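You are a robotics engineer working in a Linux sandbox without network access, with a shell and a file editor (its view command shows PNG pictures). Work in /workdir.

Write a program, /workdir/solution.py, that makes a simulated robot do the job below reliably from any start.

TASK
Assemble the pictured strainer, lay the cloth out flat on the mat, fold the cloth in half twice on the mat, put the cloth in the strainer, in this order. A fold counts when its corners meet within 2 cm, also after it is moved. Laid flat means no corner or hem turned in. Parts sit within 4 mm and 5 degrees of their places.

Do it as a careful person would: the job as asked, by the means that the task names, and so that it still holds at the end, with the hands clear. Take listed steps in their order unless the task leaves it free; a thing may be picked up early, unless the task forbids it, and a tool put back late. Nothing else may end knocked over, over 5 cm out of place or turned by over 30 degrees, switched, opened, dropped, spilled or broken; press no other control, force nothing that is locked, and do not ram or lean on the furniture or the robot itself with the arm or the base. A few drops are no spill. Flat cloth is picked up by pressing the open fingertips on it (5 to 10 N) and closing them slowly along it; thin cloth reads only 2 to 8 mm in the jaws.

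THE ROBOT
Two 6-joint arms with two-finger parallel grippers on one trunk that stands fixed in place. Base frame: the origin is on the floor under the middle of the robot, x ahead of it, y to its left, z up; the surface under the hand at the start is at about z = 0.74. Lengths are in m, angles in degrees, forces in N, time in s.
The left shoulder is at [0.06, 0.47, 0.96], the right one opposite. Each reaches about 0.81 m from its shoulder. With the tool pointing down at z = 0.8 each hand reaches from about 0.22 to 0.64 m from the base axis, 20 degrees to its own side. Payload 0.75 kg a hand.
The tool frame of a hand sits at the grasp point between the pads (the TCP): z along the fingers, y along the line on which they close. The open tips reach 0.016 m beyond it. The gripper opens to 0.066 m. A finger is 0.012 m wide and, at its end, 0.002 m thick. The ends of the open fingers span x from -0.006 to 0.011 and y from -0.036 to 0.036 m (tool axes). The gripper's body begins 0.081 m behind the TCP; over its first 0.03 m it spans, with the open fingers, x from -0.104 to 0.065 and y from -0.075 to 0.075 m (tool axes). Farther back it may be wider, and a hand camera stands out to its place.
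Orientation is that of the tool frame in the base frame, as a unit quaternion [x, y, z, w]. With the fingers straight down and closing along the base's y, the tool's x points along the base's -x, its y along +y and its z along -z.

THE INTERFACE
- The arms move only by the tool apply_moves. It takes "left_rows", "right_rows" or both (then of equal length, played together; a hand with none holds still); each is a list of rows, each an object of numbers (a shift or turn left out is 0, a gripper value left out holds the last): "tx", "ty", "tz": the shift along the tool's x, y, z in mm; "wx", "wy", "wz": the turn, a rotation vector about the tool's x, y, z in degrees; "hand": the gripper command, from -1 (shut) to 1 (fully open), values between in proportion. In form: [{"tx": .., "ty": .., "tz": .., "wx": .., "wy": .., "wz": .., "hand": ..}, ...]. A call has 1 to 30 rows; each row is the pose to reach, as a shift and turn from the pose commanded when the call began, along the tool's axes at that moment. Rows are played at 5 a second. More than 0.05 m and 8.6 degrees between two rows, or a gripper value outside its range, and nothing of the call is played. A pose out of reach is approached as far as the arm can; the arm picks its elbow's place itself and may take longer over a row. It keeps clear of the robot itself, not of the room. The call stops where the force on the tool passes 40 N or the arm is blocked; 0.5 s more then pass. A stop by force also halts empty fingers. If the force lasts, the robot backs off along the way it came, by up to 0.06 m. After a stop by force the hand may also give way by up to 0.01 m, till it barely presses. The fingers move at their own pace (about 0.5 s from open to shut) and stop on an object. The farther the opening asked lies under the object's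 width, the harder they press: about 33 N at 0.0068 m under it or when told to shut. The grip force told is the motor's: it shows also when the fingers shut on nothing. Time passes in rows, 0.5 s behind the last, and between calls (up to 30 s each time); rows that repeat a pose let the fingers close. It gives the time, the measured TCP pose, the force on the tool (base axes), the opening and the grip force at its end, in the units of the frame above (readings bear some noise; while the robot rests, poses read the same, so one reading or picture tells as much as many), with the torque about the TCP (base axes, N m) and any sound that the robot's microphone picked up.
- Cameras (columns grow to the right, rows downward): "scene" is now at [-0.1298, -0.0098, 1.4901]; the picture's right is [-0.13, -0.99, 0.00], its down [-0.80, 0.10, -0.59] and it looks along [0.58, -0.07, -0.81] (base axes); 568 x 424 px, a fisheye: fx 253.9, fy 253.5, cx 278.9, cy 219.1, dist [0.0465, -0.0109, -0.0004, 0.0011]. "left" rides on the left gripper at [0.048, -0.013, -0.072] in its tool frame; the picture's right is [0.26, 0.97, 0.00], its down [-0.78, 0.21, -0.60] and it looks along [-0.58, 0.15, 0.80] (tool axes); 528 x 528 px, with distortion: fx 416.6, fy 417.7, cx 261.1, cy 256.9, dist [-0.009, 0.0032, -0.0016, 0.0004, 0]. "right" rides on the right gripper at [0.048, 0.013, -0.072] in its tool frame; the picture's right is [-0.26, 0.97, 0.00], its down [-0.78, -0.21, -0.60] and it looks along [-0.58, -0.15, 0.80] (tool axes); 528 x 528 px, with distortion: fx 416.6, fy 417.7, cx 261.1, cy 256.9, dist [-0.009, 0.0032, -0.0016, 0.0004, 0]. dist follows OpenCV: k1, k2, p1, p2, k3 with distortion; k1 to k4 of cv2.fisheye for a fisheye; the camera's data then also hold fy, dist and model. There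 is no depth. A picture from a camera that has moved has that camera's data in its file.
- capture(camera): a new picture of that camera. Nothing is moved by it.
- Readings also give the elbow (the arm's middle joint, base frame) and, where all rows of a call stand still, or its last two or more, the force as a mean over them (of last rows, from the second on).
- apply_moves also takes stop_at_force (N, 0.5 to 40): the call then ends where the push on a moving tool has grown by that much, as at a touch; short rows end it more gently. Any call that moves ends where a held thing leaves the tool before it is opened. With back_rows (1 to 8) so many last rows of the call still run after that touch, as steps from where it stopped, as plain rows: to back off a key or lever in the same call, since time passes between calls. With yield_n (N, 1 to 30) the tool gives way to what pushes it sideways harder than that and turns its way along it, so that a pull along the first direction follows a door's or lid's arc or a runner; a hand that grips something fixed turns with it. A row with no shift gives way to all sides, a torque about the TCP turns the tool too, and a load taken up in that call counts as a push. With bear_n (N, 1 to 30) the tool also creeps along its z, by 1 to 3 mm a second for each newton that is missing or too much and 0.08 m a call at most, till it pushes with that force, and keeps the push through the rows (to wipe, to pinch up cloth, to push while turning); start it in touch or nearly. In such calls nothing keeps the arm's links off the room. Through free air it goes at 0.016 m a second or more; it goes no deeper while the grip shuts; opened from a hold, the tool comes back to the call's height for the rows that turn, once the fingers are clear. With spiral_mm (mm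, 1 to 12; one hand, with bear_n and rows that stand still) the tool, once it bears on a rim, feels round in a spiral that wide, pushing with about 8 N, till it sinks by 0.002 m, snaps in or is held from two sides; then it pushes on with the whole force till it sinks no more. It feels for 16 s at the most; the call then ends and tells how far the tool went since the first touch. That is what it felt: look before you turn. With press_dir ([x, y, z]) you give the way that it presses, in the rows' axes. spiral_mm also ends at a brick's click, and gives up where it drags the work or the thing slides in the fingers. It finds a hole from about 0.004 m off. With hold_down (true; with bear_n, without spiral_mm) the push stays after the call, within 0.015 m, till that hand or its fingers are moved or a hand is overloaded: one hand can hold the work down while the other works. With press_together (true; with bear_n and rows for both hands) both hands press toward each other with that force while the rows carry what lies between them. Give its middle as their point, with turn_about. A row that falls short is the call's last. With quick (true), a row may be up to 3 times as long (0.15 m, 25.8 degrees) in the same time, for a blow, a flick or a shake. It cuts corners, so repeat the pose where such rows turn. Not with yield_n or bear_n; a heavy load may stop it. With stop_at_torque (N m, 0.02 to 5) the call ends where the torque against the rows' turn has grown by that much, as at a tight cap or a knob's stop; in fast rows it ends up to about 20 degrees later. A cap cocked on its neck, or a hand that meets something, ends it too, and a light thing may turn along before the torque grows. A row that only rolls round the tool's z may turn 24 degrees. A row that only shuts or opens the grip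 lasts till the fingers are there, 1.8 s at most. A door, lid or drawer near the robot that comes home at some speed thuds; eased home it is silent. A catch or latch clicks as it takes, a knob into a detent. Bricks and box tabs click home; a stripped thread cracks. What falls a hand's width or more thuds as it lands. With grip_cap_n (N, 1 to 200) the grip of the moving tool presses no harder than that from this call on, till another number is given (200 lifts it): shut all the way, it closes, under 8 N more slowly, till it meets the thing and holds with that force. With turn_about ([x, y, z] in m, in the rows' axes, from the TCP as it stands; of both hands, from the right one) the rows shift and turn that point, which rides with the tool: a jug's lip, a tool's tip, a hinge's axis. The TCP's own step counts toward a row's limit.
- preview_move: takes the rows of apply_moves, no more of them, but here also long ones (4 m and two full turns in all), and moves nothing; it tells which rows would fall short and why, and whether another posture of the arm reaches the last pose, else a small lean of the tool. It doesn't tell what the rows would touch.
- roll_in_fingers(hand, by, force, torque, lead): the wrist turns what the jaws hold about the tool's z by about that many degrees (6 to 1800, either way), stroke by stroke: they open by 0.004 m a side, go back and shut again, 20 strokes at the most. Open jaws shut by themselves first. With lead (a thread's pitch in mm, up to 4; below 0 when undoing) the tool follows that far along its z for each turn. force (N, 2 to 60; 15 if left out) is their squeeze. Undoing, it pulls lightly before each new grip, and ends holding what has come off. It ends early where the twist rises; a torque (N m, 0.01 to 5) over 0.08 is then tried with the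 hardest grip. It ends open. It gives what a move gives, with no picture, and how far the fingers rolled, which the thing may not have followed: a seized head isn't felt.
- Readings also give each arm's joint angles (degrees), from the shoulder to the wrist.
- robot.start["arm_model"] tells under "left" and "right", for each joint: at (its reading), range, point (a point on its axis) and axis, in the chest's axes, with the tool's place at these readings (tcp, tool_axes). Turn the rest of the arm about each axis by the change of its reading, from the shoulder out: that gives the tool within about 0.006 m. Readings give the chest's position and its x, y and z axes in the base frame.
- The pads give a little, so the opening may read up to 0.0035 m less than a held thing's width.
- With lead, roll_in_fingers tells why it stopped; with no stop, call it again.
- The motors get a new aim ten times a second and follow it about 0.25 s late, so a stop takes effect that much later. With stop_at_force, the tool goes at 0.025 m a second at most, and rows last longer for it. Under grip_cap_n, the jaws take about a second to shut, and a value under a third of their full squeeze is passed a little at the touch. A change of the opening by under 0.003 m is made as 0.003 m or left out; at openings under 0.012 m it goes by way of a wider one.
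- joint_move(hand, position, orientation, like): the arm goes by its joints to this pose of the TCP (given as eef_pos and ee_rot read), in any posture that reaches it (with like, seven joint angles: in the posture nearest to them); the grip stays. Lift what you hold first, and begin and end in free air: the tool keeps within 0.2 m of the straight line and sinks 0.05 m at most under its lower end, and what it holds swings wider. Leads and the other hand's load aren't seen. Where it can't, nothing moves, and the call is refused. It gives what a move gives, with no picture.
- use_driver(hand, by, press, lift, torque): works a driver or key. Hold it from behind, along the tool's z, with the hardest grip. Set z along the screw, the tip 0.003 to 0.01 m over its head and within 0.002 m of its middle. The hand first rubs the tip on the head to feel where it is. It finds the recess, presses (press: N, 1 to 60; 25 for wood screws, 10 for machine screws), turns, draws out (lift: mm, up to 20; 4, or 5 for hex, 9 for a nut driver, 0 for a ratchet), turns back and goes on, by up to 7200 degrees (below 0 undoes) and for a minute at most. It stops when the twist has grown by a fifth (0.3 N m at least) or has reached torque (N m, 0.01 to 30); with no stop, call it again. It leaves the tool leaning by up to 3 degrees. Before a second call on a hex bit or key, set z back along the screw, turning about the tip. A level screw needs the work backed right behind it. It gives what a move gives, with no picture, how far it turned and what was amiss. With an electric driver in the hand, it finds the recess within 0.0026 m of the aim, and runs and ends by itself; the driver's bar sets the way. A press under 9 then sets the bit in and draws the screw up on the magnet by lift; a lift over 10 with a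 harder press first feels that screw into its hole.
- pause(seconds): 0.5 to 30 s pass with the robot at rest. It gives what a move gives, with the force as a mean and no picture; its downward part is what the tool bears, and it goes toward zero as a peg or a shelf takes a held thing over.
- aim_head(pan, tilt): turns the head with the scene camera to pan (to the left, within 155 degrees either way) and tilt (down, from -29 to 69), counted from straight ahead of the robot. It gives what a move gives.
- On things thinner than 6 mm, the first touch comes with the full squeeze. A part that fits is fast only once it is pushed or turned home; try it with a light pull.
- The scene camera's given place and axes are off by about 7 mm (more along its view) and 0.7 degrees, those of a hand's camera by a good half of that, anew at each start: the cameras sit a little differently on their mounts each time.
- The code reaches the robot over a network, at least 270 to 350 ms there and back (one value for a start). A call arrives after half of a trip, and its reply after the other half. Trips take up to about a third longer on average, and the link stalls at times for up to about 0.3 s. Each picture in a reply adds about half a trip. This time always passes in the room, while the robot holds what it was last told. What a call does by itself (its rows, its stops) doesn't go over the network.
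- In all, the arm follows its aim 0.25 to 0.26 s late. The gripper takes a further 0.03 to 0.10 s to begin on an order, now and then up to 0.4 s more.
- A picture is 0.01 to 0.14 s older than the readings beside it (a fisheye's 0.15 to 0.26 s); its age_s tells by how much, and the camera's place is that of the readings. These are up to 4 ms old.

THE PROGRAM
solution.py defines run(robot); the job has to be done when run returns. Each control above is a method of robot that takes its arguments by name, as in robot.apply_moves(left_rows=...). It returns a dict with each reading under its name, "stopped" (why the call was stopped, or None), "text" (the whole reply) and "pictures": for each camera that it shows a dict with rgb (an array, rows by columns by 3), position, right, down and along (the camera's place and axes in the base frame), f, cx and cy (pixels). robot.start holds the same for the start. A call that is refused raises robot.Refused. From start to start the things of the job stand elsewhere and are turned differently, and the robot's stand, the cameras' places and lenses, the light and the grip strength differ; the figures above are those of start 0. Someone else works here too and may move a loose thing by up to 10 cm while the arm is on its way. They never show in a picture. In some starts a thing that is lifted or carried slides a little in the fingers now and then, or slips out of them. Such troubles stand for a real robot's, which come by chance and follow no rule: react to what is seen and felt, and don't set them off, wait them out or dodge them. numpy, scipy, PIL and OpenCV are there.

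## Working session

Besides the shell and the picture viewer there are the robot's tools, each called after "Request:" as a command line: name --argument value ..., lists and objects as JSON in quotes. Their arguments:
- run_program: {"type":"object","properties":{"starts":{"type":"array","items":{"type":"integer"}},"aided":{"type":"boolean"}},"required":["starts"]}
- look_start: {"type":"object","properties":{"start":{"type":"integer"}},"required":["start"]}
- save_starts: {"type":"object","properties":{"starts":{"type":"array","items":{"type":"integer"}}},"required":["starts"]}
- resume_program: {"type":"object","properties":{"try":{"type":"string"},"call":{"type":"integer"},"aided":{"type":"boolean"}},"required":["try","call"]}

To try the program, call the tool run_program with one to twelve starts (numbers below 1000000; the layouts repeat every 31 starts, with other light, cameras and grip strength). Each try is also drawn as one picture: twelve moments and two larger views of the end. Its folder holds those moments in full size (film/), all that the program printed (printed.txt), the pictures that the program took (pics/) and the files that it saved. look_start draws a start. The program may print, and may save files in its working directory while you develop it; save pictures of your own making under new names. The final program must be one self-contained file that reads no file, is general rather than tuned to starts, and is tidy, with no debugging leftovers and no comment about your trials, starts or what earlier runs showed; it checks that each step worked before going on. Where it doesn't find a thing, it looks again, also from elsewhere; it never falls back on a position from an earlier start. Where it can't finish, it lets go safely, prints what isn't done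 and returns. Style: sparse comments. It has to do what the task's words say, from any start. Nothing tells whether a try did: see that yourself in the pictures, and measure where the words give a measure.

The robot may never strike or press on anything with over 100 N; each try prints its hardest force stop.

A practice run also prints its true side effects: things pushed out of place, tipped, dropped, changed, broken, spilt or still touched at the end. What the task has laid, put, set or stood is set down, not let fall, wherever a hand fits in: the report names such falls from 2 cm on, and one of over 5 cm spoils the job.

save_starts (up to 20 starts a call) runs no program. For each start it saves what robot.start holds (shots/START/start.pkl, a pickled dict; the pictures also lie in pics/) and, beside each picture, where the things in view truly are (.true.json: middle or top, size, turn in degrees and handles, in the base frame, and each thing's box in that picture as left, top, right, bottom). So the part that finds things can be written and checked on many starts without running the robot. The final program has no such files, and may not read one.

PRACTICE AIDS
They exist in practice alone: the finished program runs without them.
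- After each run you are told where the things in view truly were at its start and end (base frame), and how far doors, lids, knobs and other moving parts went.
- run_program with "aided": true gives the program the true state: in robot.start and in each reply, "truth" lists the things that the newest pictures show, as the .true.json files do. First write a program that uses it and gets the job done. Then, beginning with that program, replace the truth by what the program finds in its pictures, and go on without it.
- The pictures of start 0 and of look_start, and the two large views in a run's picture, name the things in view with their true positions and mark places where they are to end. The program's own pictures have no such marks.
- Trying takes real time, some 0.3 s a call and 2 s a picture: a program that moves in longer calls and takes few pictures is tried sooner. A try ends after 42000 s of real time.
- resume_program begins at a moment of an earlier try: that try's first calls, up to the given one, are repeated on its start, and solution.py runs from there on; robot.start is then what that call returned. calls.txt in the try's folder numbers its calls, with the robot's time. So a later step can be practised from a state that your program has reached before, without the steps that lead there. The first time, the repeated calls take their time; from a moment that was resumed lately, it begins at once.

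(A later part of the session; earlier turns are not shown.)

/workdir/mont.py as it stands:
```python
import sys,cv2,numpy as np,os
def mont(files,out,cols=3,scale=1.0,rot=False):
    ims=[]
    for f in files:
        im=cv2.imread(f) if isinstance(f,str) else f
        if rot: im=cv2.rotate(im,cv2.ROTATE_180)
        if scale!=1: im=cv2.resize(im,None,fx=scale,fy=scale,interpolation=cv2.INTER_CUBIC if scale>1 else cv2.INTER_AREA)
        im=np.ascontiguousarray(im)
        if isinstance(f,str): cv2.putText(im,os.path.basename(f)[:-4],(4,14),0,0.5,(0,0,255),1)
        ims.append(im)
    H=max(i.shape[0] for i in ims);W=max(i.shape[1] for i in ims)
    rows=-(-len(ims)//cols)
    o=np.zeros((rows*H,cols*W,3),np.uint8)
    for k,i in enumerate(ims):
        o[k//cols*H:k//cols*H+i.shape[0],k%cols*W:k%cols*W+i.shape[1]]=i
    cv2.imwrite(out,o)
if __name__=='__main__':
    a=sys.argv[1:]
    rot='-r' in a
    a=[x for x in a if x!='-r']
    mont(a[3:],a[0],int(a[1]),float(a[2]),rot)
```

```bash
cd /workdir && for s in 6 9 7; do echo == $s; sed -n '/FLAT/,$p' runs/021_start$s/dbg.txt | cut -c1-330 | head -48; done
```

```text
== 6
[120 286s p16] FLAT open 0.98 top 0.753 [[308, 141, 1], [573, 155, 1], [586, -118, 4], [312, -127, 1]] sides [265 273 275 268]
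[120 286s p16] fold plan 1.6096 [('left', array([0.4429, 0.0825]), -1), ('right', array([ 0.4488, -0.1408]), -1)] 180.0
[126 301s p16] pressed [('left', array([ 1.8,  0.6,  1.7, -0.1, -0.3,  0.2]), [-2.4, 1.1, 10.4], array([-0.,  1.,  0.]), 0), ('right', array([ 0.7, -0.4,  0.5,  0.1, -0. , -0.3]), [-0.7, -0.7, 11.8], array([-0.,  1.,  0.]), 0)]
[127 304s p16] pinched [('left', 0.0024, array([1.3, 2.2, 1.9])), ('right', 0.0021, array([ 0.2, -0.6,  0.6]))] [40, 40]
[127 304s p16] gathered open 0.89 gaps [([-244, -5, -3], 1), ([-239, -6, 0], 1)] most 366 [[324, 146, 1], [563, 152, 1], [570, -123, 4], [326, -128, 1]]
[132 312s p18] lifted open 0.1 gaps [([-8, 0, -3], 12), ([-13, 3, -1], 19)] most 272 [[539, 161, 19], [552, 158, 20], [536, -111, 15], [528, -111, 12]]
[132 312s p18] [2.4, 2.1] [array([0.5351, 0.0952, 0.8851]), array([ 0.5345, -0.1291,  0.8824])]
[134 317s p19] laid open 0.49 gaps [([-3, -1, -5], 1), ([-5, 1, -1], 2)] most 274 [[501, 158, 2], [506, 158, 3], [504, -114, 6], [501, -116, 1]]
[134 317s p19] [('left', 28, array([ 1.1, -2.1,  4.5])), ('right', 27, array([2.3, 0.4, 0.8]))] [2.4, 2.2]
[135 319s p19] opened open 0.49 gaps [([0, -1, -5], 1), ([-4, 0, -1], 2)] most 274 [[501, 158, 2], [505, 158, 3], [502, -114, 6], [502, -116, 1]]
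[140 328s p21] FOLD1 open 0.49 gaps [([0, -1, -5], 1), ([-4, 0, -1], 2)] most 274 [[501, 158, 2], [505, 158, 3], [502, -114, 6], [502, -116, 1]]
[140 328s p21] shape True 0.5199 [271. 135. 282. 136.] 0.006
[140 328s p21] fold plan 9.3458 [('right', array([ 0.4931, -0.0116]), 0), ('left', array([ 0.3937, -0.0126]), 0)] -90.0
[148 346s p21] pressed [('right', array([ 1.8,  1.6,  2.4,  0.8,  0.5, -0.6]), [-3.1, -4.2, 12.5], array([-1. , -0. , -0.3]), 15), ('left', array([ 0.5, -0.8, -0.1, -0.8,  1. ,  1.2]), [2.7, -0.8, 12.1], array([0.8, 0. , 0.6]), 40)]
[149 354s p21] pinched [('right', 0.0074, array([-0.1,  2.1,  2.5])), ('left', 0.0068, array([-0.5,  4.3, -0.1]))] [60, 60]
[149 354s p21] gathered open 0.43 gaps [([0, 214, -5], 3), ([-7, 237, 0], 3)] most 237 [[499, 142, 3], [509, 127, 3], [509, -87, 8], [506, -94, 3]]
[154 361s p23] lifted open 0.12 gaps [([-6, 46, 13], 17), ([3, 49, 5], 6)] most 56 [[465, 120, 6], [470, 124, 17], [475, 78, 4], [461, 71, 1]]
[154 361s p23] [3.6, 7.0] [array([0.468 , 0.0737, 0.8638]), array([0.3709, 0.0717, 0.8711])]
[156 366s p24] laid open 0.21 gaps [([-2, 30, 12], 14), ([3, 53, 14], 15)] most 54 [[460, 89, 15], [467, 77, 14], [470, 47, 2], [457, 36, 1]]
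[156 366s p24] [('right', 28, array([-0.7,  1.8,  3.6])), ('left', 28, array([ 2.7, -1.7,  7.1]))] [3.7, 7.0]
[157 368s p24] opened open 0.23 gaps [([-2, 31, 10], 12), ([5, 53, 11], 12)] most 54 [[465, 86, 12], [471, 75, 12], [474, 44, 2], [460, 33, 1]]
[163 379s p26] FOLD2 open 0.24 gaps [([-2, 31, 11], 13), ([4, 53, 13], 14)] most 54 [[464, 86, 14], [471, 75, 13], [474, 44, 2], [460, 33, 1]]
[163 379s p26] shape True 0.2416 [121. 139. 123. 148.] 0.0157
[163 379s p26] stow 3 [ 0.42  -0.03   0.744]
[163 379s p26] fold plan 0.7001 [('right', array([ 0.4141, -0.033 ]), 0)] -135.0
[169 394s p26] pressed [('right', array([ 1.6,  0.5,  3.1,  0.4, -0.5, -0.1]), [-2.7, -3.1, 16.9], array([ 0.7, -0.7,  0. ]), 0)]
[170 396s p26] pinched [('right', 0.0046, array([1.6, 0.1, 3.1]))] [66]
[176 404s p26] pressed [('right', array([ 0.4,  0.1,  3. ,  0.1, -0.4,  0.3]), [-1.0, -3.7, 13.7], array([ 0.7, -0.7,  0. ]), 0)]
[177 408s p26] pinched [('right', 0.0051, array([-0.1,  0.2,  3.4]))] [66]
[177 408s p26] gathered open 0.15 gaps [([-18, 37, 6], 9), ([-1, 32, 15], 16)] most 48 [[439, 67, 9], [442, 51, 16], [458, 30, 3], [444, 19, 1]]
[181 413s p27] lifted open 0.13 gaps [([16, 43, 23], 49), ([30, 8, 27], 50)] most 51 [[435, 63, 49], [440, 48, 50], [419, 20, 26], [411, 39, 23]]
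[181 413s p27] [65.7, 5.0] [array([ 0.4173, -0.0314,  0.8257])]
[183 416s p28] laid open 0.15 gaps [([8, 47, 22], 23), ([32, 12, 22], 23)] most 52 [[438, 72, 23], [450, 54, 23], [430, 25, 1], [419, 42, 1]]
[183 416s p28] [('right', 0, array([0.7, 0.4, 3.7]))] [65.7, 5.0]
[184 418s p28] opened open 0.21 gaps [([11, 49, 21], 22), ([44, 8, 20], 21)] most 54 [[450, 84, 22], [467, 64, 21], [439, 35, 1], [423, 56, 1]]
[189 425s p30] MOVED open 0.21 gaps [([11, 49, 21], 22), ([43, 8, 20], 21)] most 54 [[450, 84, 22], [466, 64, 21], [439, 35, 1], [423, 56, 1]]
[189 425s p30] shape True 0.2135 [119. 130. 128. 125.] 0.0165
[189 425s p30] OVERTIME
[189 425s p30] cpu 21.3197
== 9
[67 126s p11] FLAT open 0.95 top 0.76 [[296, 132, 3], [566, 137, 1], [561, -137, 1], [293, -121, 2]] sides [270 274 269 253]
[67 126s p11] fold plan 1.6341 [('left', array([0.4334, 0.1127]), 1), ('right', array([ 0.4269, -0.0985]), 1)] 180.0
[73 140s p11] pressed [('left', array([ 1.1,  0.1,  1.4,  0. , -0.3, -0. ]), [-0.7, 0.9, 10.5], array([-0., -1.,  0.]), 0), ('right', array([ 0.8, -0.8, -0.2,  0.2, -0.2, -0.2]), [-1.0, 0.7, 9.1], array([-0., -1.,  0.]), 0)]
[74 143s p11] pinched [('left', 0.0021, array([-0. ,  0.2,  1.6])), ('right', 0.0021, array([ 0.7, -3. , -0.3]))] [40, 40]
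[74 143s p11] gathered open 0.88 gaps [([-241, 9, 5], 6), ([-239, 12, 1], 2)] most 365 [[315, 144, 6], [556, 135, 1], [547, -139, 1], [308, -127, 2]]
[79 150s p13] lifted open 0.09 gaps [([-3, 4, -1], 11), ([-1, 5, 1], 18)] most 269 [[531, 129, 11], [534, 125, 12], [544, -140, 17], [543, -135, 18]]
[79 150s p13] [2.1, 2.1] [array([0.5333, 0.1059, 0.88  ]), array([ 0.5335, -0.105 ,  0.8811])]
[81 155s p14] laid open 0.51 gaps [([-2, 2, -1], 3), ([-3, 2, -1], 1)] most 272 [[503, 132, 3], [505, 130, 4], [505, -140, 2], [502, -138, 1]]
[81 155s p14] [('left', 28, array([ 1.7, -0.5,  1.8])), ('right', 28, array([0.8, 0. , 0.8]))] [2.1, 2.1]
[82 157s p14] opened open 0.52 gaps [([-2, 2, -1], 2), ([-3, 2, -1], 1)] most 274 [[501, 134, 2], [503, 132, 3], [505, -140, 2], [502, -138, 1]]
[87 166s p16] FOLD1 open 0.52 gaps [([-2, 2, -1], 2), ([-3, 2, -1], 1)] most 274 [[501, 134, 2], [503, 132, 3], [505, -140, 2], [502, -138, 1]]
[87 166s p16] shape True 0.5262 [272. 136. 289. 135.] 0.0068
[87 166s p16] fold plan 8.2907 [('left', array([0.4914, 0.008 ]), 0), ('right', array([0.392 , 0.0086]), 0)] -90.0
[95 183s p16] pressed [('left', array([-0.5, -3.1,  2.8, -0.4,  0.1, -0.1]), [-0.5, 0.4, 10.1], array([-1. ,  0. , -0.3]), 15), ('right', array([ 0.9,  0.1, -0.6,  0.8,  1.4, -1.5]), [0.4, -1.5, 13.2], array([ 0.8, -0. ,  0.6]), 40)]
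[96 187s p16] pinched [('left', 0.009, array([-1.5, -2. ,  3.2])), ('right', 0.0036, array([-0.5, -2.9, -0.4]))] [60, 60]
[96 187s p16] gathered open 0.41 gaps [([-11, 238, 2], 3), ([-13, 231, 2], 3)] most 238 [[486, 115, 3], [488, 109, 3], [502, -122, 1], [498, -123, 1]]
[101 195s p18] lifted open 0.12 gaps [([-15, 14, 0], 1), ([-18, 37, 8], 15)] most 41 [[441, 38, 1], [454, 63, 15], [472, 26, 7], [456, 24, 1]]
[101 195s p18] [3.9, 3.3] [array([0.4682, 0.0705, 0.8666]), array([0.3716, 0.0734, 0.8711])]
[103 200s p19] laid open 0.22 gaps [([5, 61, 0], 1), ([-1, 65, 0], 1)] most 73 [[463, 39, 1], [470, 31, 1], [471, -34, 1], [458, -22, 1]]
[103 200s p19] [('left', 24, array([ 0.2, -1.6,  2.5])), ('right', 40, array([2.4, 0.9, 3.6]))] [3.9, 3.3]
[104 201s p19] opened open 0.23 gaps [([8, 62, 0], 1), ([1, 66, 0], 1)] most 74 [[463, 40, 1], [469, 32, 1], [468, -34, 1], [455, -22, 1]]
[110 212s p21] FOLD2 open 0.24 gaps [([8, 62, 0], 1), ([1, 67, 0], 1)] most 74 [[463, 40, 1], [469, 33, 1], [468, -34, 1], [455, -22, 1]]
[110 212s p21] shape True 0.2441 [121. 138. 131. 148.] 0.0113
[110 212s p21] stow 0 [ 0.42  -0.03   0.744]
[110 212s p21] fold plan 0.4282 [('right', array([ 0.4137, -0.0271]), 0)] -90.0
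[116 225s p21] pressed [('right', array([-0.7,  1.7,  1.5,  0.1, -0.4,  0.3]), [-1.3, -1.1, 17.7], array([-1.,  0.,  0.]), 0)]
[117 227s p21] pinched [('right', 0.0075, array([-0.5,  1.1,  2.2]))] [66]
[117 227s p21] gathered open 0.16 gaps [([8, 61, 1], 2), ([2, 67, 1], 2)] most 73 [[453, 24, 2], [457, 18, 2], [455, -49, 1], [445, -37, 1]]
[121 232s p22] lifted open 0.12 gaps [([8, 21, -16], 14), ([9, 22, -10], 25)] most 31 [[471, -16, 14], [476, -17, 25], [467, -39, 35], [463, -37, 30]]
[121 232s p22] [66.0, 7.2] [array([ 0.4184, -0.0321,  0.7977])]
[123 236s p23] laid open 0.14 gaps [([12, 38, -2], 1), ([10, 32, 0], 4)] most 42 [[478, -2, 1], [480, -11, 4], [470, -43, 4], [467, -40, 3]]
[123 236s p23] [('right', 0, array([1.2, 0.2, 3.4]))] [66.0, 7.5]
[124 242s p23] opened open 0.21 gaps [([9, 77, -1], 1), ([4, 68, -1], 2)] most 77 [[475, 22, 1], [479, 16, 2], [475, -52, 3], [466, -55, 2]]
[128 248s p25] MOVED open 0.22 gaps [([9, 79, 0], 1), ([3, 69, -1], 2)] most 79 [[475, 24, 1], [479, 17, 2], [476, -52, 3], [466, -55, 1]]
[128 248s p25] shape True 0.2271 [107. 142. 127. 151.] 0.0238
[128 248s p25] stow 1 [ 0.42  -0.03   0.744]
[128 248s p25] fold plan 0.3374 [('right', array([ 0.4297, -0.0371]), 0)] 180.0
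[134 261s p25] pressed [('right', array([ 1.4,  1.1,  3.6, -0.1, -0.9,  0.7]), [-4.2, -2.8, 17.1], array([-0., -1.,  0.]), 0)]
[135 265s p25] pinched [('right', 0.0072, array([0.5, 0.5, 4.1]))] [66]
[135 265s p25] gathered open 0.16 gaps [([4, -12, 3], 4), ([10, 6, 1], 2)] most 83 [[470, 27, 1], [474, 15, 4], [466, -49, 2], [456, -55, 1]]
[139 270s p26] lifted open 0.13 gaps [([4, -7, 1], 36), ([13, -60, -18], 10)] most 82 [[434, 38, 35], [438, 31, 36], [424, -40, 10], [411, 20, 28]]
[139 270s p26] [66.0, 6.6] [array([ 0.4163, -0.0307,  0.797 ])]
[141 273s p27] laid open 0.15 gaps [([4, -9, 0], 4), ([37, -62, 0], 1)] most 82 [[447, 40, 4], [451, 31, 4], [458, -42, 1], [421, 20, 1]]
[141 273s p27] [('right', 0, array([1.6, 0.9, 3.4]))] [66.0, 6.6]
[142 275s p27] opened open 0.2 gaps [([5, -9, 0], 1), ([36, -51, 0], 1)] most 84 [[462, 39, 1], [467, 30, 1], [467, -45, 1], [431, 6, 1]]
[146 281s p29] MOVED open 0.2 gaps [([5, -9, 0], 1), ([36, -51, 0], 1)] most 84 [[462, 39, 1], [467, 30, 1], [467, -45, 1], [431, 6, 1]]
[146 281s p29] shape True 0.1865 [132. 124. 122.  95.] 0.0156
[146 281s p29] VARIANT 9 1 {'hem': 0, 'hem_release': 2, 'drag': 0.04, 'opening': 0.04, 'release': 2, 'two': 1, 'two_opening': 0.06, 'two_press': 8, 'two_release': 6, 'bias': 0.005}
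== 7
[77 164s p11] FLAT open 0.98 top 0.756 [[565, -144, 1], [294, -114, 2], [309, 154, 4], [579, 126, 1]] sides [273 268 271 270]
[77 164s p11] fold plan 1.537 [('left', array([0.4443, 0.0634]), 3), ('right', array([ 0.4306, -0.1606]), 3)] 180.0
[83 178s p11] pressed [('left', array([-0.3, -0.8,  0. , -0.4,  0. , -0.1]), [-2.4, 2.2, 11.9], array([-0.1, -1. ,  0. ]), 0), ('right', array([ 1.1,  0.1,  1.7,  0.2, -0.3, -0. ]), [-1.0, 0.9, 13.4], array([-0.1, -1. ,  0. ]), 0)]
[84 180s p11] pinched [('left', 0.0021, array([-0.3, -0.4,  0.3])), ('right', 0.0022, array([ 1. , -0.7,  1.7]))] [40, 40]
[84 180s p11] gathered open 0.89 gaps [([-238, 26, 3], 4), ([-241, 29, 1], 2)] most 373 [[550, -145, 1], [309, -116, 2], [327, 154, 4], [565, 128, 1]]
[89 188s p13] lifted open 0.09 gaps [([-3, 11, -1], 14), ([-15, 13, 0], 13)] most 281 [[495, -115, 13], [480, -102, 13], [499, 166, 14], [502, 155, 15]]
[89 188s p13] [2.1, 2.2] [array([0.4938, 0.0829, 0.8806]), array([ 0.4934, -0.1398,  0.8811])]
[91 193s p14] laid open 0.5 gaps [([-2, 8, -2], 1), ([-6, 8, -3], 2)] most 278 [[468, -112, 5], [462, -104, 2], [461, 166, 1], [463, 158, 3]]
[91 193s p14] [('left', 28, array([0.9, 0.5, 2.6])), ('right', 27, array([ 2. , -1. ,  0.4]))] [2.1, 2.1]
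[92 195s p14] opened open 0.52 gaps [([-1, 8, -2], 1), ([-5, 9, -3], 2)] most 279 [[466, -113, 5], [461, -104, 2], [462, 166, 1], [463, 158, 3]]
[96 202s p16] FOLD1 open 0.52 gaps [([-1, 8, -2], 1), ([-5, 9, -3], 2)] most 279 [[466, -113, 5], [461, -104, 2], [462, 166, 1], [463, 158, 3]]
[96 202s p16] shape True 0.5283 [271. 137. 286. 138.] 0.0064
[96 202s p16] fold plan 1.0508 [('right', array([ 0.4015, -0.0217]), 2)] -90.0
[102 216s p16] pressed [('right', array([-0.8,  1.7,  1.9,  0.1, -0.4,  0.3]), [-1.4, 0.2, 15.1], array([-1.,  0.,  0.]), 0)]
[103 218s p16] pinched [('right', 0.008, array([-0.5, -0.3,  2.1]))] [60]
[103 218s p16] gathered open 0.43 gaps [([-7, 245, -3], 1), ([-2, 224, 3], 5)] most 245 [[467, -95, 4], [463, -87, 2], [460, 150, 1], [461, 137, 5]]
[107 225s p17] lifted open 0.21 gaps [([-9, 37, -6], 1), ([42, 146, 16], 22)] most 160 [[463, 126, 7], [410, 9, 6], [454, 163, 1], [452, 155, 22]]
[107 225s p17] [66.0, 7.6] [array([0.3886, 0.0748, 0.8696])]
[109 230s p18] laid open 0.24 gaps [([-28, 65, -4], 1), ([39, 100, 6], 10)] most 175 [[458, 100, 5], [412, -10, 4], [430, 165, 1], [451, 90, 10]]
[109 230s p18] [('right', 32, array([ 0.4, -0. , -0.1]))] [66.0, 7.8]
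[110 232s p18] opened open 0.24 gaps [([-32, 68, -2], 1), ([42, 100, 3], 8)] most 178 [[459, 97, 3], [410, -13, 5], [427, 165, 1], [452, 87, 8]]
[114 238s p20] FOLD2 open 0.25 gaps [([-53, 86, 0], 1), ([50, 91, -1], 3)] most 190 [[462, 74, 1], [407, -30, 4], [409, 160, 1], [457, 61, 3]]
[114 238s p20] shape True 0.245 [208. 131. 188.  76.] 0.0319
[114 238s p20] stow 3 [ 0.39  -0.03   0.744]
[114 238s p20] fold plan 0.6849 [('right', array([ 0.4107, -0.0077]), 0)] -135.0
[120 252s p20] pressed [('right', array([ 0.7,  2. ,  6.4,  0.1, -0.9,  0.7]), [0.3, 1.5, 19.6], array([ 0.7, -0.7,  0. ]), 0)]
[121 256s p20] pinched [('right', 0.0037, array([0.7, 1.6, 6.4]))] [66]
[127 263s p20] pressed [('right', array([ 1. , -1.1,  5.8, -0.5, -0.1, -0.1]), [-4.5, -3.1, 19.5], array([ 0.7, -0.7,  0. ]), 0)]
[128 271s p20] pinched [('right', 0.0063, array([ 2.5, -2.3,  5.9]))] [66]
[128 271s p20] gathered open 0.22 gaps [([-43, 123, 0], 4), ([22, 89, 13], 18)] most 190 [[446, 72, 18], [424, -17, 5], [394, 171, 4], [437, 48, 4]]
[132 276s p21] lifted open 0.18 gaps [([-19, 70, -51], 11), ([-3, 77, 27], 28)] most 101 [[418, 115, 28], [421, 38, 1], [389, 90, 11], [408, 20, 62]]
[132 276s p21] [66.0, 3.4] [array([ 0.3883, -0.0315,  0.8218])]
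[134 280s p22] laid open 0.23 gaps [([-20, 84, -15], 1), ([2, 83, 4], 5)] most 95 [[423, 121, 5], [421, 38, 1], [388, 111, 1], [408, 27, 16]]
[134 280s p22] [('right', 0, array([-1.5, -0.6,  2.3]))] [66.0, 3.4]
[135 295s p22] opened open 0.26 gaps [([-37, 96, -3], 1), ([24, 84, 0], 1)] most 102 [[431, 111, 1], [407, 27, 1], [375, 108, 1], [412, 12, 4]]
[140 303s p24] MOVED open 0.26 gaps [([-38, 90, -3], 1), ([24, 85, 0], 1)] most 97 [[430, 110, 1], [406, 25, 1], [374, 108, 1], [412, 18, 4]]
[140 303s p24] shape True 0.2513 [161. 149. 135. 107.] 0.0294
[140 303s p24] stow 0 [ 0.39  -0.03   0.744]
[140 303s p24] fold plan 0.4435 [('right', array([ 0.3912, -0.0268]), 0)] -90.0
[146 316s p24] pressed [('right', array([ 1. ,  3.4,  4.2,  0.5, -0.8,  0.4]), [0.1, 0.6, 16.4], array([-1.,  0.,  0.]), 0)]
[147 319s p24] pinched [('right', 0.0069, array([1.1, 1. , 5. ]))] [66]
[147 319s p24] gathered open 0.21 gaps [([-22, 72, -5], 4), ([-15, 65, 0], 1)] most 82 [[403, 110, 4], [406, 28, 1], [391, 93, 1], [425, 38, 9]]
[151 324s p25] lifted open 0.19 gaps [([0, 67, -52], 1), ([-48, 83, -6], 1)] most 123 [[424, 91, 1], [392, 19, 7], [344, 102, 1], [424, 24, 53]]
[151 324s p25] [66.0, 4.3] [array([ 0.3905, -0.0323,  0.7962])]
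[153 328s p26] laid open 0.23 gaps [([-15, 81, -16], 1), ([-44, 84, 0], 1)] most 107 [[413, 113, 1], [390, 16, 1], [346, 100, 1], [428, 32, 17]]
[153 328s p26] [('right', 0, array([4.4, 2.8, 5.8]))] [66.0, 4.3]
[154 334s p26] opened open 0.26 gaps [([-16, 88, -13], 1), ([-56, 92, 0], 1)] most 127 [[413, 113, 1], [391, 18, 1], [335, 110, 1], [429, 25, 14]]
[158 340s p28] MOVED open 0.26 gaps [([-17, 88, -13], 1), ([-56, 92, 0], 1)] most 127 [[412, 113, 1], [391, 18, 1], [335, 110, 1], [429, 25, 14]]
```

```bash
cd /workdir && ls runs/021_start9/pics | tr '\n' ' '; cat sv.py | head -30; cat zc.py | head -30
```

```text
000_left.json 000_left.png 000_right.json 000_right.png 000_scene.json 000_scene.png 008_left.json 008_left.png 016_left.json 016_left.png 019_left.json 019_left.png 030_scene.json 030_scene.png 032_left.json 032_left.png 035_left.json 035_left.png 051_right.json 051_right.png 079_left.json 079_left.png 081_right.json 081_right.png 084_left.json 084_left.png 085_right.json 085_right.png 095_left.json 095_left.png 096_right.json 096_right.png 100_scene.json 100_scene.png 107_left.json 107_left.png 108_right.json 108_right.png 120_left.json 120_left.png 121_right.json 121_right.png 126_scene.json 126_scene.png 134_left.json 134_left.png 135_right.json 135_right.png 144_right.json 144_right.png 149_scene.json 149_scene.png 155_left.json 155_left.png 156_right.json 156_right.png 165_right.json 165_right.png 169_scene.json 169_scene.png 174_left.json 174_left.png 175_right.json 175_right.png 189_right.json 189_right.png 197_right.json 197_right.png 204_right.json 204_right.png 208_left.json 208_left.png 209_right.json 209_right.png 211_scene.json 211_scene.png 213_left.json 213_left.png 215_left.json 215_left.png """Offline access to the Sights of a run: sights(run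) -> list of (pic index, views, centre, true corners)"""
import replay,pickle,numpy as np,cv2,sys,os
from pv import pics
m=replay.module()
def load(run):
    start,calls,notes=pickle.load(open(f'/workdir/runs/{run}/log.pkl','rb'))
    P=pics(run); metas=[(c,p) for call in calls if not isinstance(call[2],str) for c,p in call[2]['pictures'].items()]
    N={k['index']:k for t,n,k in notes if t=='view'}
    def raw(i):
        p=dict(metas[i-1][1]); p['rgb']=cv2.imread(P[i-1])[...,::-1].copy(); return p
    cache=f'/workdir/runs/{run}/cal.pkl'
    for t,n,k in notes:
        if t=='cal': pickle.dump((k['mat'],k['cams'],k['true_mat']),open(cache,'wb'))
    if not os.path.exists(cache):
        dbg=m.dbg; m.dbg=lambda *a:None; m.DBG['pics']=0
        rec=m.Recorder(replay.Fake('/workdir/runs/'+run)); rig=m.Rig(rec); mat=m.calibrate(rig); m.dbg=dbg
        pickle.dump((mat,{a.name:(a.balance,a.fingers) for a in rig.arms}|{'scene':(rig.scene_balance,None)},np.array(m.truth('mat')[0]['top']) if m.truth('mat') else None),open(cache,'wb'))
    mat,cams,true_mat=pickle.load(open(cache,'rb'))
    def get(i):
        v=m.View(raw(i),*cams[metas[i-1][0]]); v.T=N[i]['T']; v.index=i; v.name=metas[i-1][0]; return v
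    out=[]
    for t,n,k in notes:
        if t=='sight':
            c=m.apply(mat,np.array(k['cloth'][0]['own_corners'])-true_mat) if k['cloth'] else None
            out.append((k['views'][-1] if k['views'] else 0,k['views'],k['centre'],c))
    return mat,get,out
def mosaic(views,plan):
    best=np.zeros(plan.shape); im=np.zeros(plan.shape+(3,),np.float32)
    for v in views:
        rgb,dark,seen=plan.map(v,v.rgb,v.dark); q=seen*(dark<0.5)*(v.eye[2]-plan.z)/m.norm(plan.points-v.eye)**2
"""zc.py cols RUN:p:corner ... : close-ups of true corners in the pictures of the sight that ends with picture p"""
import sv,sys,cv2,numpy as np
from mont import mont
m=sv.m; ims=[]
for spec in sys.argv[2:]:
    run,p,ks=spec.split(':'); mat,get,S=sv.load(run)
    i,vs,centre,c=[s for s in S if s[0]<=int(p)][-1]
    for k in ks:
        q=c[int(k)]
        for j in vs:
            v=get(j); u=v.project(q[None])[0] if not isinstance(v.project(q[None]),tuple) else v.project(q[None])[0][0]
            im=cv2.getRectSubPix(np.ascontiguousarray(v.raw[...,::-1]),(90,90),(float(u[0]),float(u[1])))
            im=cv2.resize(im,None,fx=3,fy=3,interpolation=cv2.INTER_CUBIC); cv2.circle(im,(135,135),3,(255,0,0),-1); im=cv2.rotate(im,cv2.ROTATE_180)
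            cv2.putText(im,f'{run[4:].replace("start","s")} p{j} c{k} z{int(1000*(q[2]-m.MAT_TOP))}',(4,16),0,0.55,(0,0,255),2); ims.append(im)
mont(ims,'/workdir/v/a.png',int(sys.argv[1]),1.0)
```

```bash
cd /workdir && cat mont.py; python3 - <<'E'
import cv2
from mont import mont
d='runs/021_start9/pics/'
ims=[cv2.imread(d+f) for f in ['107_left.png','120_left.png','121_right.png','134_left.png','135_right.png']]
s=cv2.imread(d+'126_scene.png'); ims.append(cv2.resize(s[100:330,150:380],(528,528),interpolation=cv2.INTER_CUBIC))
mont(ims,'v/a.png',3,1.0)
E
```

```text
import sys,cv2,numpy as np,os
def mont(files,out,cols=3,scale=1.0,rot=False):
    ims=[]
    for f in files:
        im=cv2.imread(f) if isinstance(f,str) else f
        if rot: im=cv2.rotate(im,cv2.ROTATE_180)
        if scale!=1: im=cv2.resize(im,None,fx=scale,fy=scale,interpolation=cv2.INTER_CUBIC if scale>1 else cv2.INTER_AREA)
        im=np.ascontiguousarray(im)
        if isinstance(f,str): cv2.putText(im,os.path.basename(f)[:-4],(4,14),0,0.5,(0,0,255),1)
        ims.append(im)
    H=max(i.shape[0] for i in ims);W=max(i.shape[1] for i in ims)
    rows=-(-len(ims)//cols)
    o=np.zeros((rows*H,cols*W,3),np.uint8)
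    for k,i in enumerate(ims):
        o[k//cols*H:k//cols*H+i.shape[0],k%cols*W:k%cols*W+i.shape[1]]=i
    cv2.imwrite(out,o)
if __name__=='__main__':
    a=sys.argv[1:]
    rot='-r' in a
    a=[x for x in a if x!='-r']
    mont(a[3:],a[0],int(a[1]),float(a[2]),rot)
```

View /workdir/v/a.png

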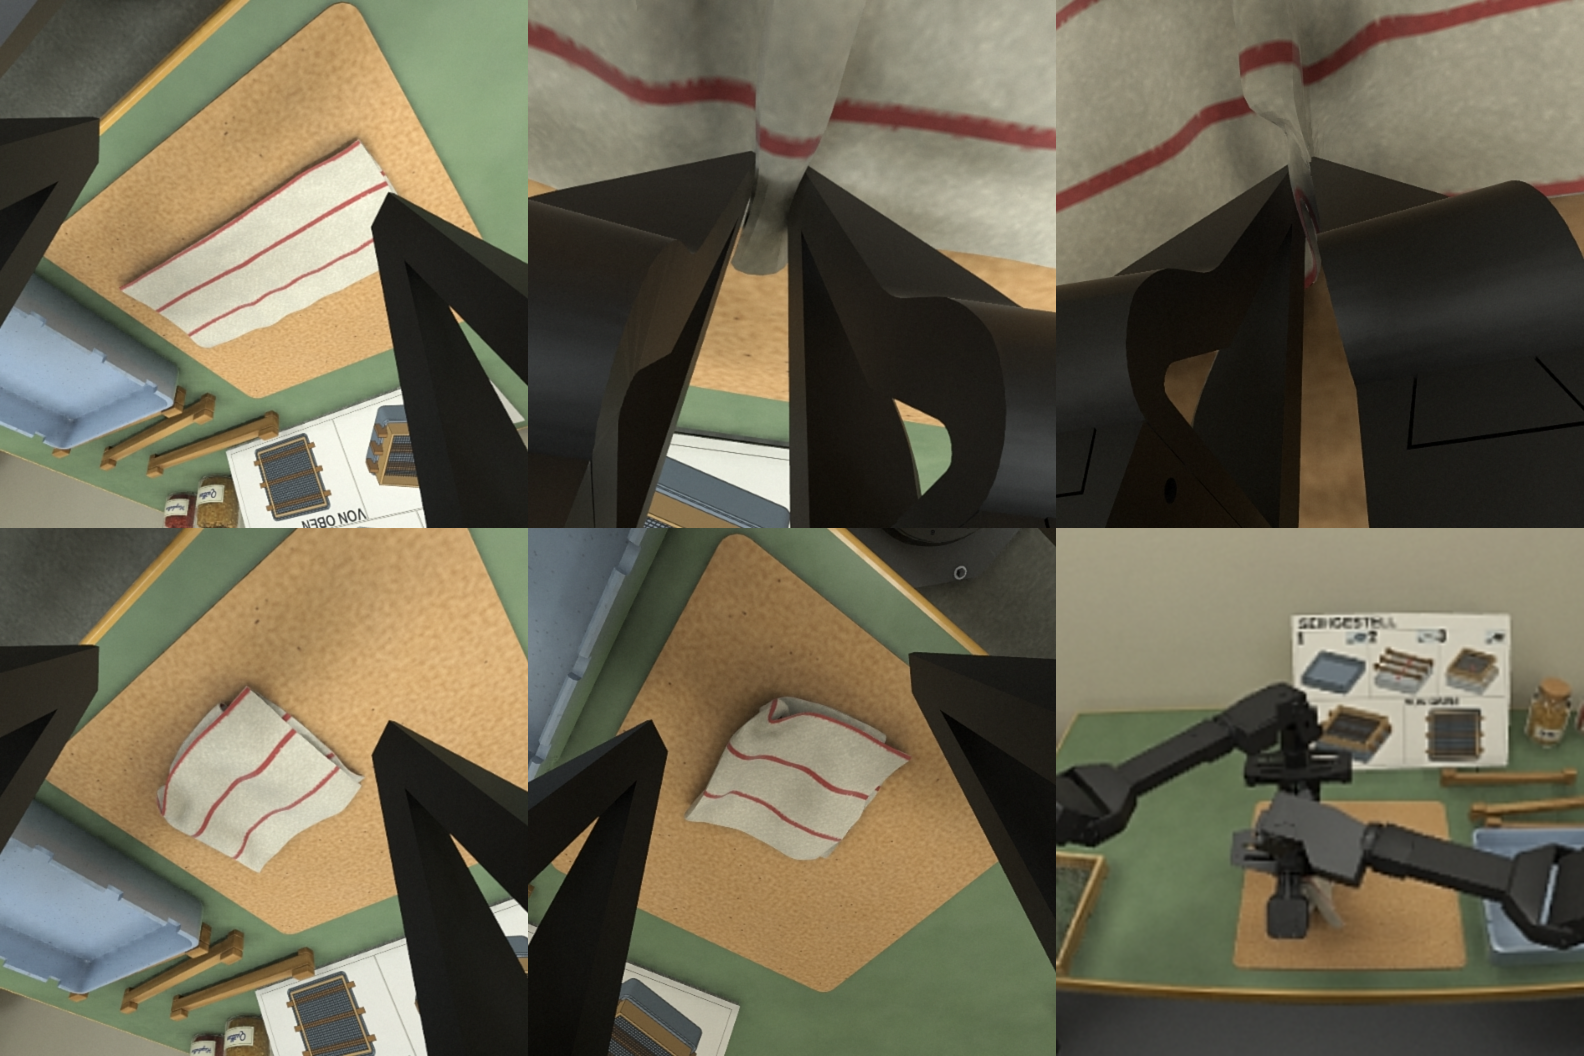

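```bash
cd /workdir && ls exp; cat dry3.py | head -70; grep -n "" runs/021_start9/calls.txt | sed -n 104,112p | cut -c1-120
```

```text
common.py
e1.py
e2.py
e3.py
e4.py
e5.py
e6.py
e7.py
r1.py
r2.py
r3.py
"""dry3.py [steps]: plans every cloth step kinematically on made-up outlines, for each place of the mat"""
import sys,os,pickle,time,numpy as np,cv2,replay,traceback
os.environ['DBGLOG']='/tmp/dbg.txt'
m=replay.module(); rows=[0]; worst={}
def play(rig,paths,widths=None,forces=None,**o):
    for i in range(len(next(iter(paths.values())))):
        for arm,p in paths.items():
            worst['jump']=max(worst.get('jump',0),np.abs(p[i]-arm.goal).max()); arm.goal=arm.q=arm.aim=p[i]; arm.width=0.002
        g=m.arm_gap({a:a.q for a in rig.arms}); worst['gap']=min(worst.get('gap',1),g)
        if g<0.003: worst[traceback.extract_stack()[-3].name+str(traceback.extract_stack()[-3].lineno)]=g
    rows[0]+=len(p); return True
def sync(rig,arm,q): arm.goal=arm.q=arm.aim=q; arm.lost=False
def stretch(w,width):
    w.through(w.line(m.at([0.48,w.place[1]],1.01),TAUT[0])); return TAUT[0]
TAUT=[0.33]; m.Laundry.stretch=stretch; m.DBG['draw']=None
m.Rig.play=play; m.Rig.sync=sync; m.Rig.rest=lambda *a:None; m.Rig.settle=lambda *a:True; m.Rig.look=lambda rig,arm=None:None; m.last_force=lambda a:0
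Real=m.Sight
def made(poly):
    s=Real.__new__(Real); poly=np.array(poly,float); s.plan=plan=m.Plan(m.at(poly.mean(0),m.MAT_TOP+0.001),0.3,0.3,0.001)
    mask=np.zeros(plan.shape,np.uint8); cv2.fillPoly(mask,[np.int32(np.round(plan.cell(poly)[:,::-1]))],1); s.mask=mask>0
    s.outline=plan.place(cv2.findContours(mask,0,1)[0][0][:,0,::-1]); s.points=plan.points[s.mask]; s.maps=[]
    s.area=s.mask.sum()*1e-6/m.SIDE**2; s.found=s.whole=True; s.middle=s.points.mean(0); s.shading=lambda p:0.02; s.unlike_corner=lambda *a:0.5; s.seen=np.ones(plan.shape,np.uint8); return s
def setup(my):
    st=pickle.load(open('state/6.pkl','rb'))[1]; rig=m.Rig.__new__(m.Rig); rig.stopped=None; rig.holding=[]
    rig.left,rig.right=rig.arms=m.Arm.__new__(m.Arm),m.Arm.__new__(m.Arm)
    for arm,name in zip(rig.arms,('left','right')):
        arm.lens=(np.array([417.,417.]),np.array([261.,257.])); arm.__dict__.update(st['arms'][name])
    d=np.array([0,my-st['mat'][1,3],0]); return m.Laundry(rig,m.shifted(st['mat'],d),m.shifted(st['sieve'],d))
def rect(c,hx,hy,a=0): return [(c+m.spin(a)@[x,y,0])[:2] for x,y in ((-hx,hy),(-hx,-hy),(hx,-hy),(hx,hy))]
if __name__=='__main__':
  for my in (-0.05,0,0.05,0.1):
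    w=setup(my); p=w.place; nxt=[None]; m.Sight=lambda *a,**k:nxt[0]
    def corner(k):
        def f():
            way=np.array([0,1.,0]); sd=np.cross(m.UP,way); tip=np.array([0.42,min(my,-.01)+k,0])
            nxt[0]=made([q[:2] for q in(tip,tip+(way+sd)*.08,tip+way*.3,tip+(way-sd)*.08)])
            w.look(np.array([0.6,my+0.33,0.74])); return w.open_out(made([(0.68,my+0.38),(0.58,my+0.39),(0.55,my+0.3),(0.57,my+0.25),(0.6,my+0.23),(0.66,my+0.27)]),int(k*100)%3)
        return f
    def hem(poly):
        s=made(poly); w.look(s.middle); return w.lay_by_corners(s,s.pairs()[:3])
    def var(f,**k):
        def g(): m.VARIANT.update(k); return f()
        return g
    one=lambda:(w.look(p),w.fold_once(made(rect(p,.135,.135,2))))[1]
    def two():
        w.way=w.first_way=m.toward(180); c=m.at([0.39 if m.VARIANT['two'] else 0.43,my+np.clip(-my,-.025,.025)],m.MAT_TOP); w.look(c,.17); return w.fold_again(made(rect(c,.069,.135,2)))
    def stow(style,real=True):
        def f():
            w.look(w.folded,.14); r=w.stow(made(rect(w.folded,.069,.069,2)),style,w.sieve[:3,3]+m.UP*m.MESH_HEIGHT if real else w.folded); w.look(w.sieve[:3,3],.13); return r
        return f
    tri=lambda:hem([(0.30,my+0.2),(0.30,my-0.12),(0.385,my-0.173),(0.53,my+0.057)])
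    steps=dict(corner=corner(0),corner2=corner(.04),tri=var(tri,hem=0,hem_release=2),tri2=lambda:hem([(0.30,my+0.16),(0.30,my-0.16),(0.45,my-0.02)]),side=var(lambda:hem(rect(p,.135,.135)),hem=1),
        one=one,two0=var(two,two=0,two_release=2,two_opening=.06),two1=var(two,two=1,two_release=5),
        stow0=stow(0),stow2=stow(2),mock=stow(1,False),mock3=stow(3,False))
    out=[]
    for name,f in steps.items():
        m.Rig.mean=0
        if sys.argv[1:] and name not in sys.argv[1:]: continue
        TAUT[0]=0.25 if name=='tri2' else 0.33; rows[0]=0; worst.clear(); t=time.time(); m.dbg('=====',my,name)
        try: r=f()
        except m.Failed as e: r='FAILED '+str(e); m.dbg(traceback.format_exc()); w.rig.holding=[]
        if w.rig.holding: w.put_down()
        print(my,name,r,'rows',rows[0],'cpu %.1f'%(time.time()-t),{k:round(float(v),3) for k,v in worst.items()},flush=True)
104:104 201.4 s apply_moves
105:105 203.6 s apply_moves
106:106 205.4 s apply_moves
107:107 210.1 s apply_moves
108:108 211.6 s apply_moves
109:109 211.9 s capture
110:110 212.4 s capture
111:111 216.9 s apply_moves
112:112 219.2 s apply_moves
```

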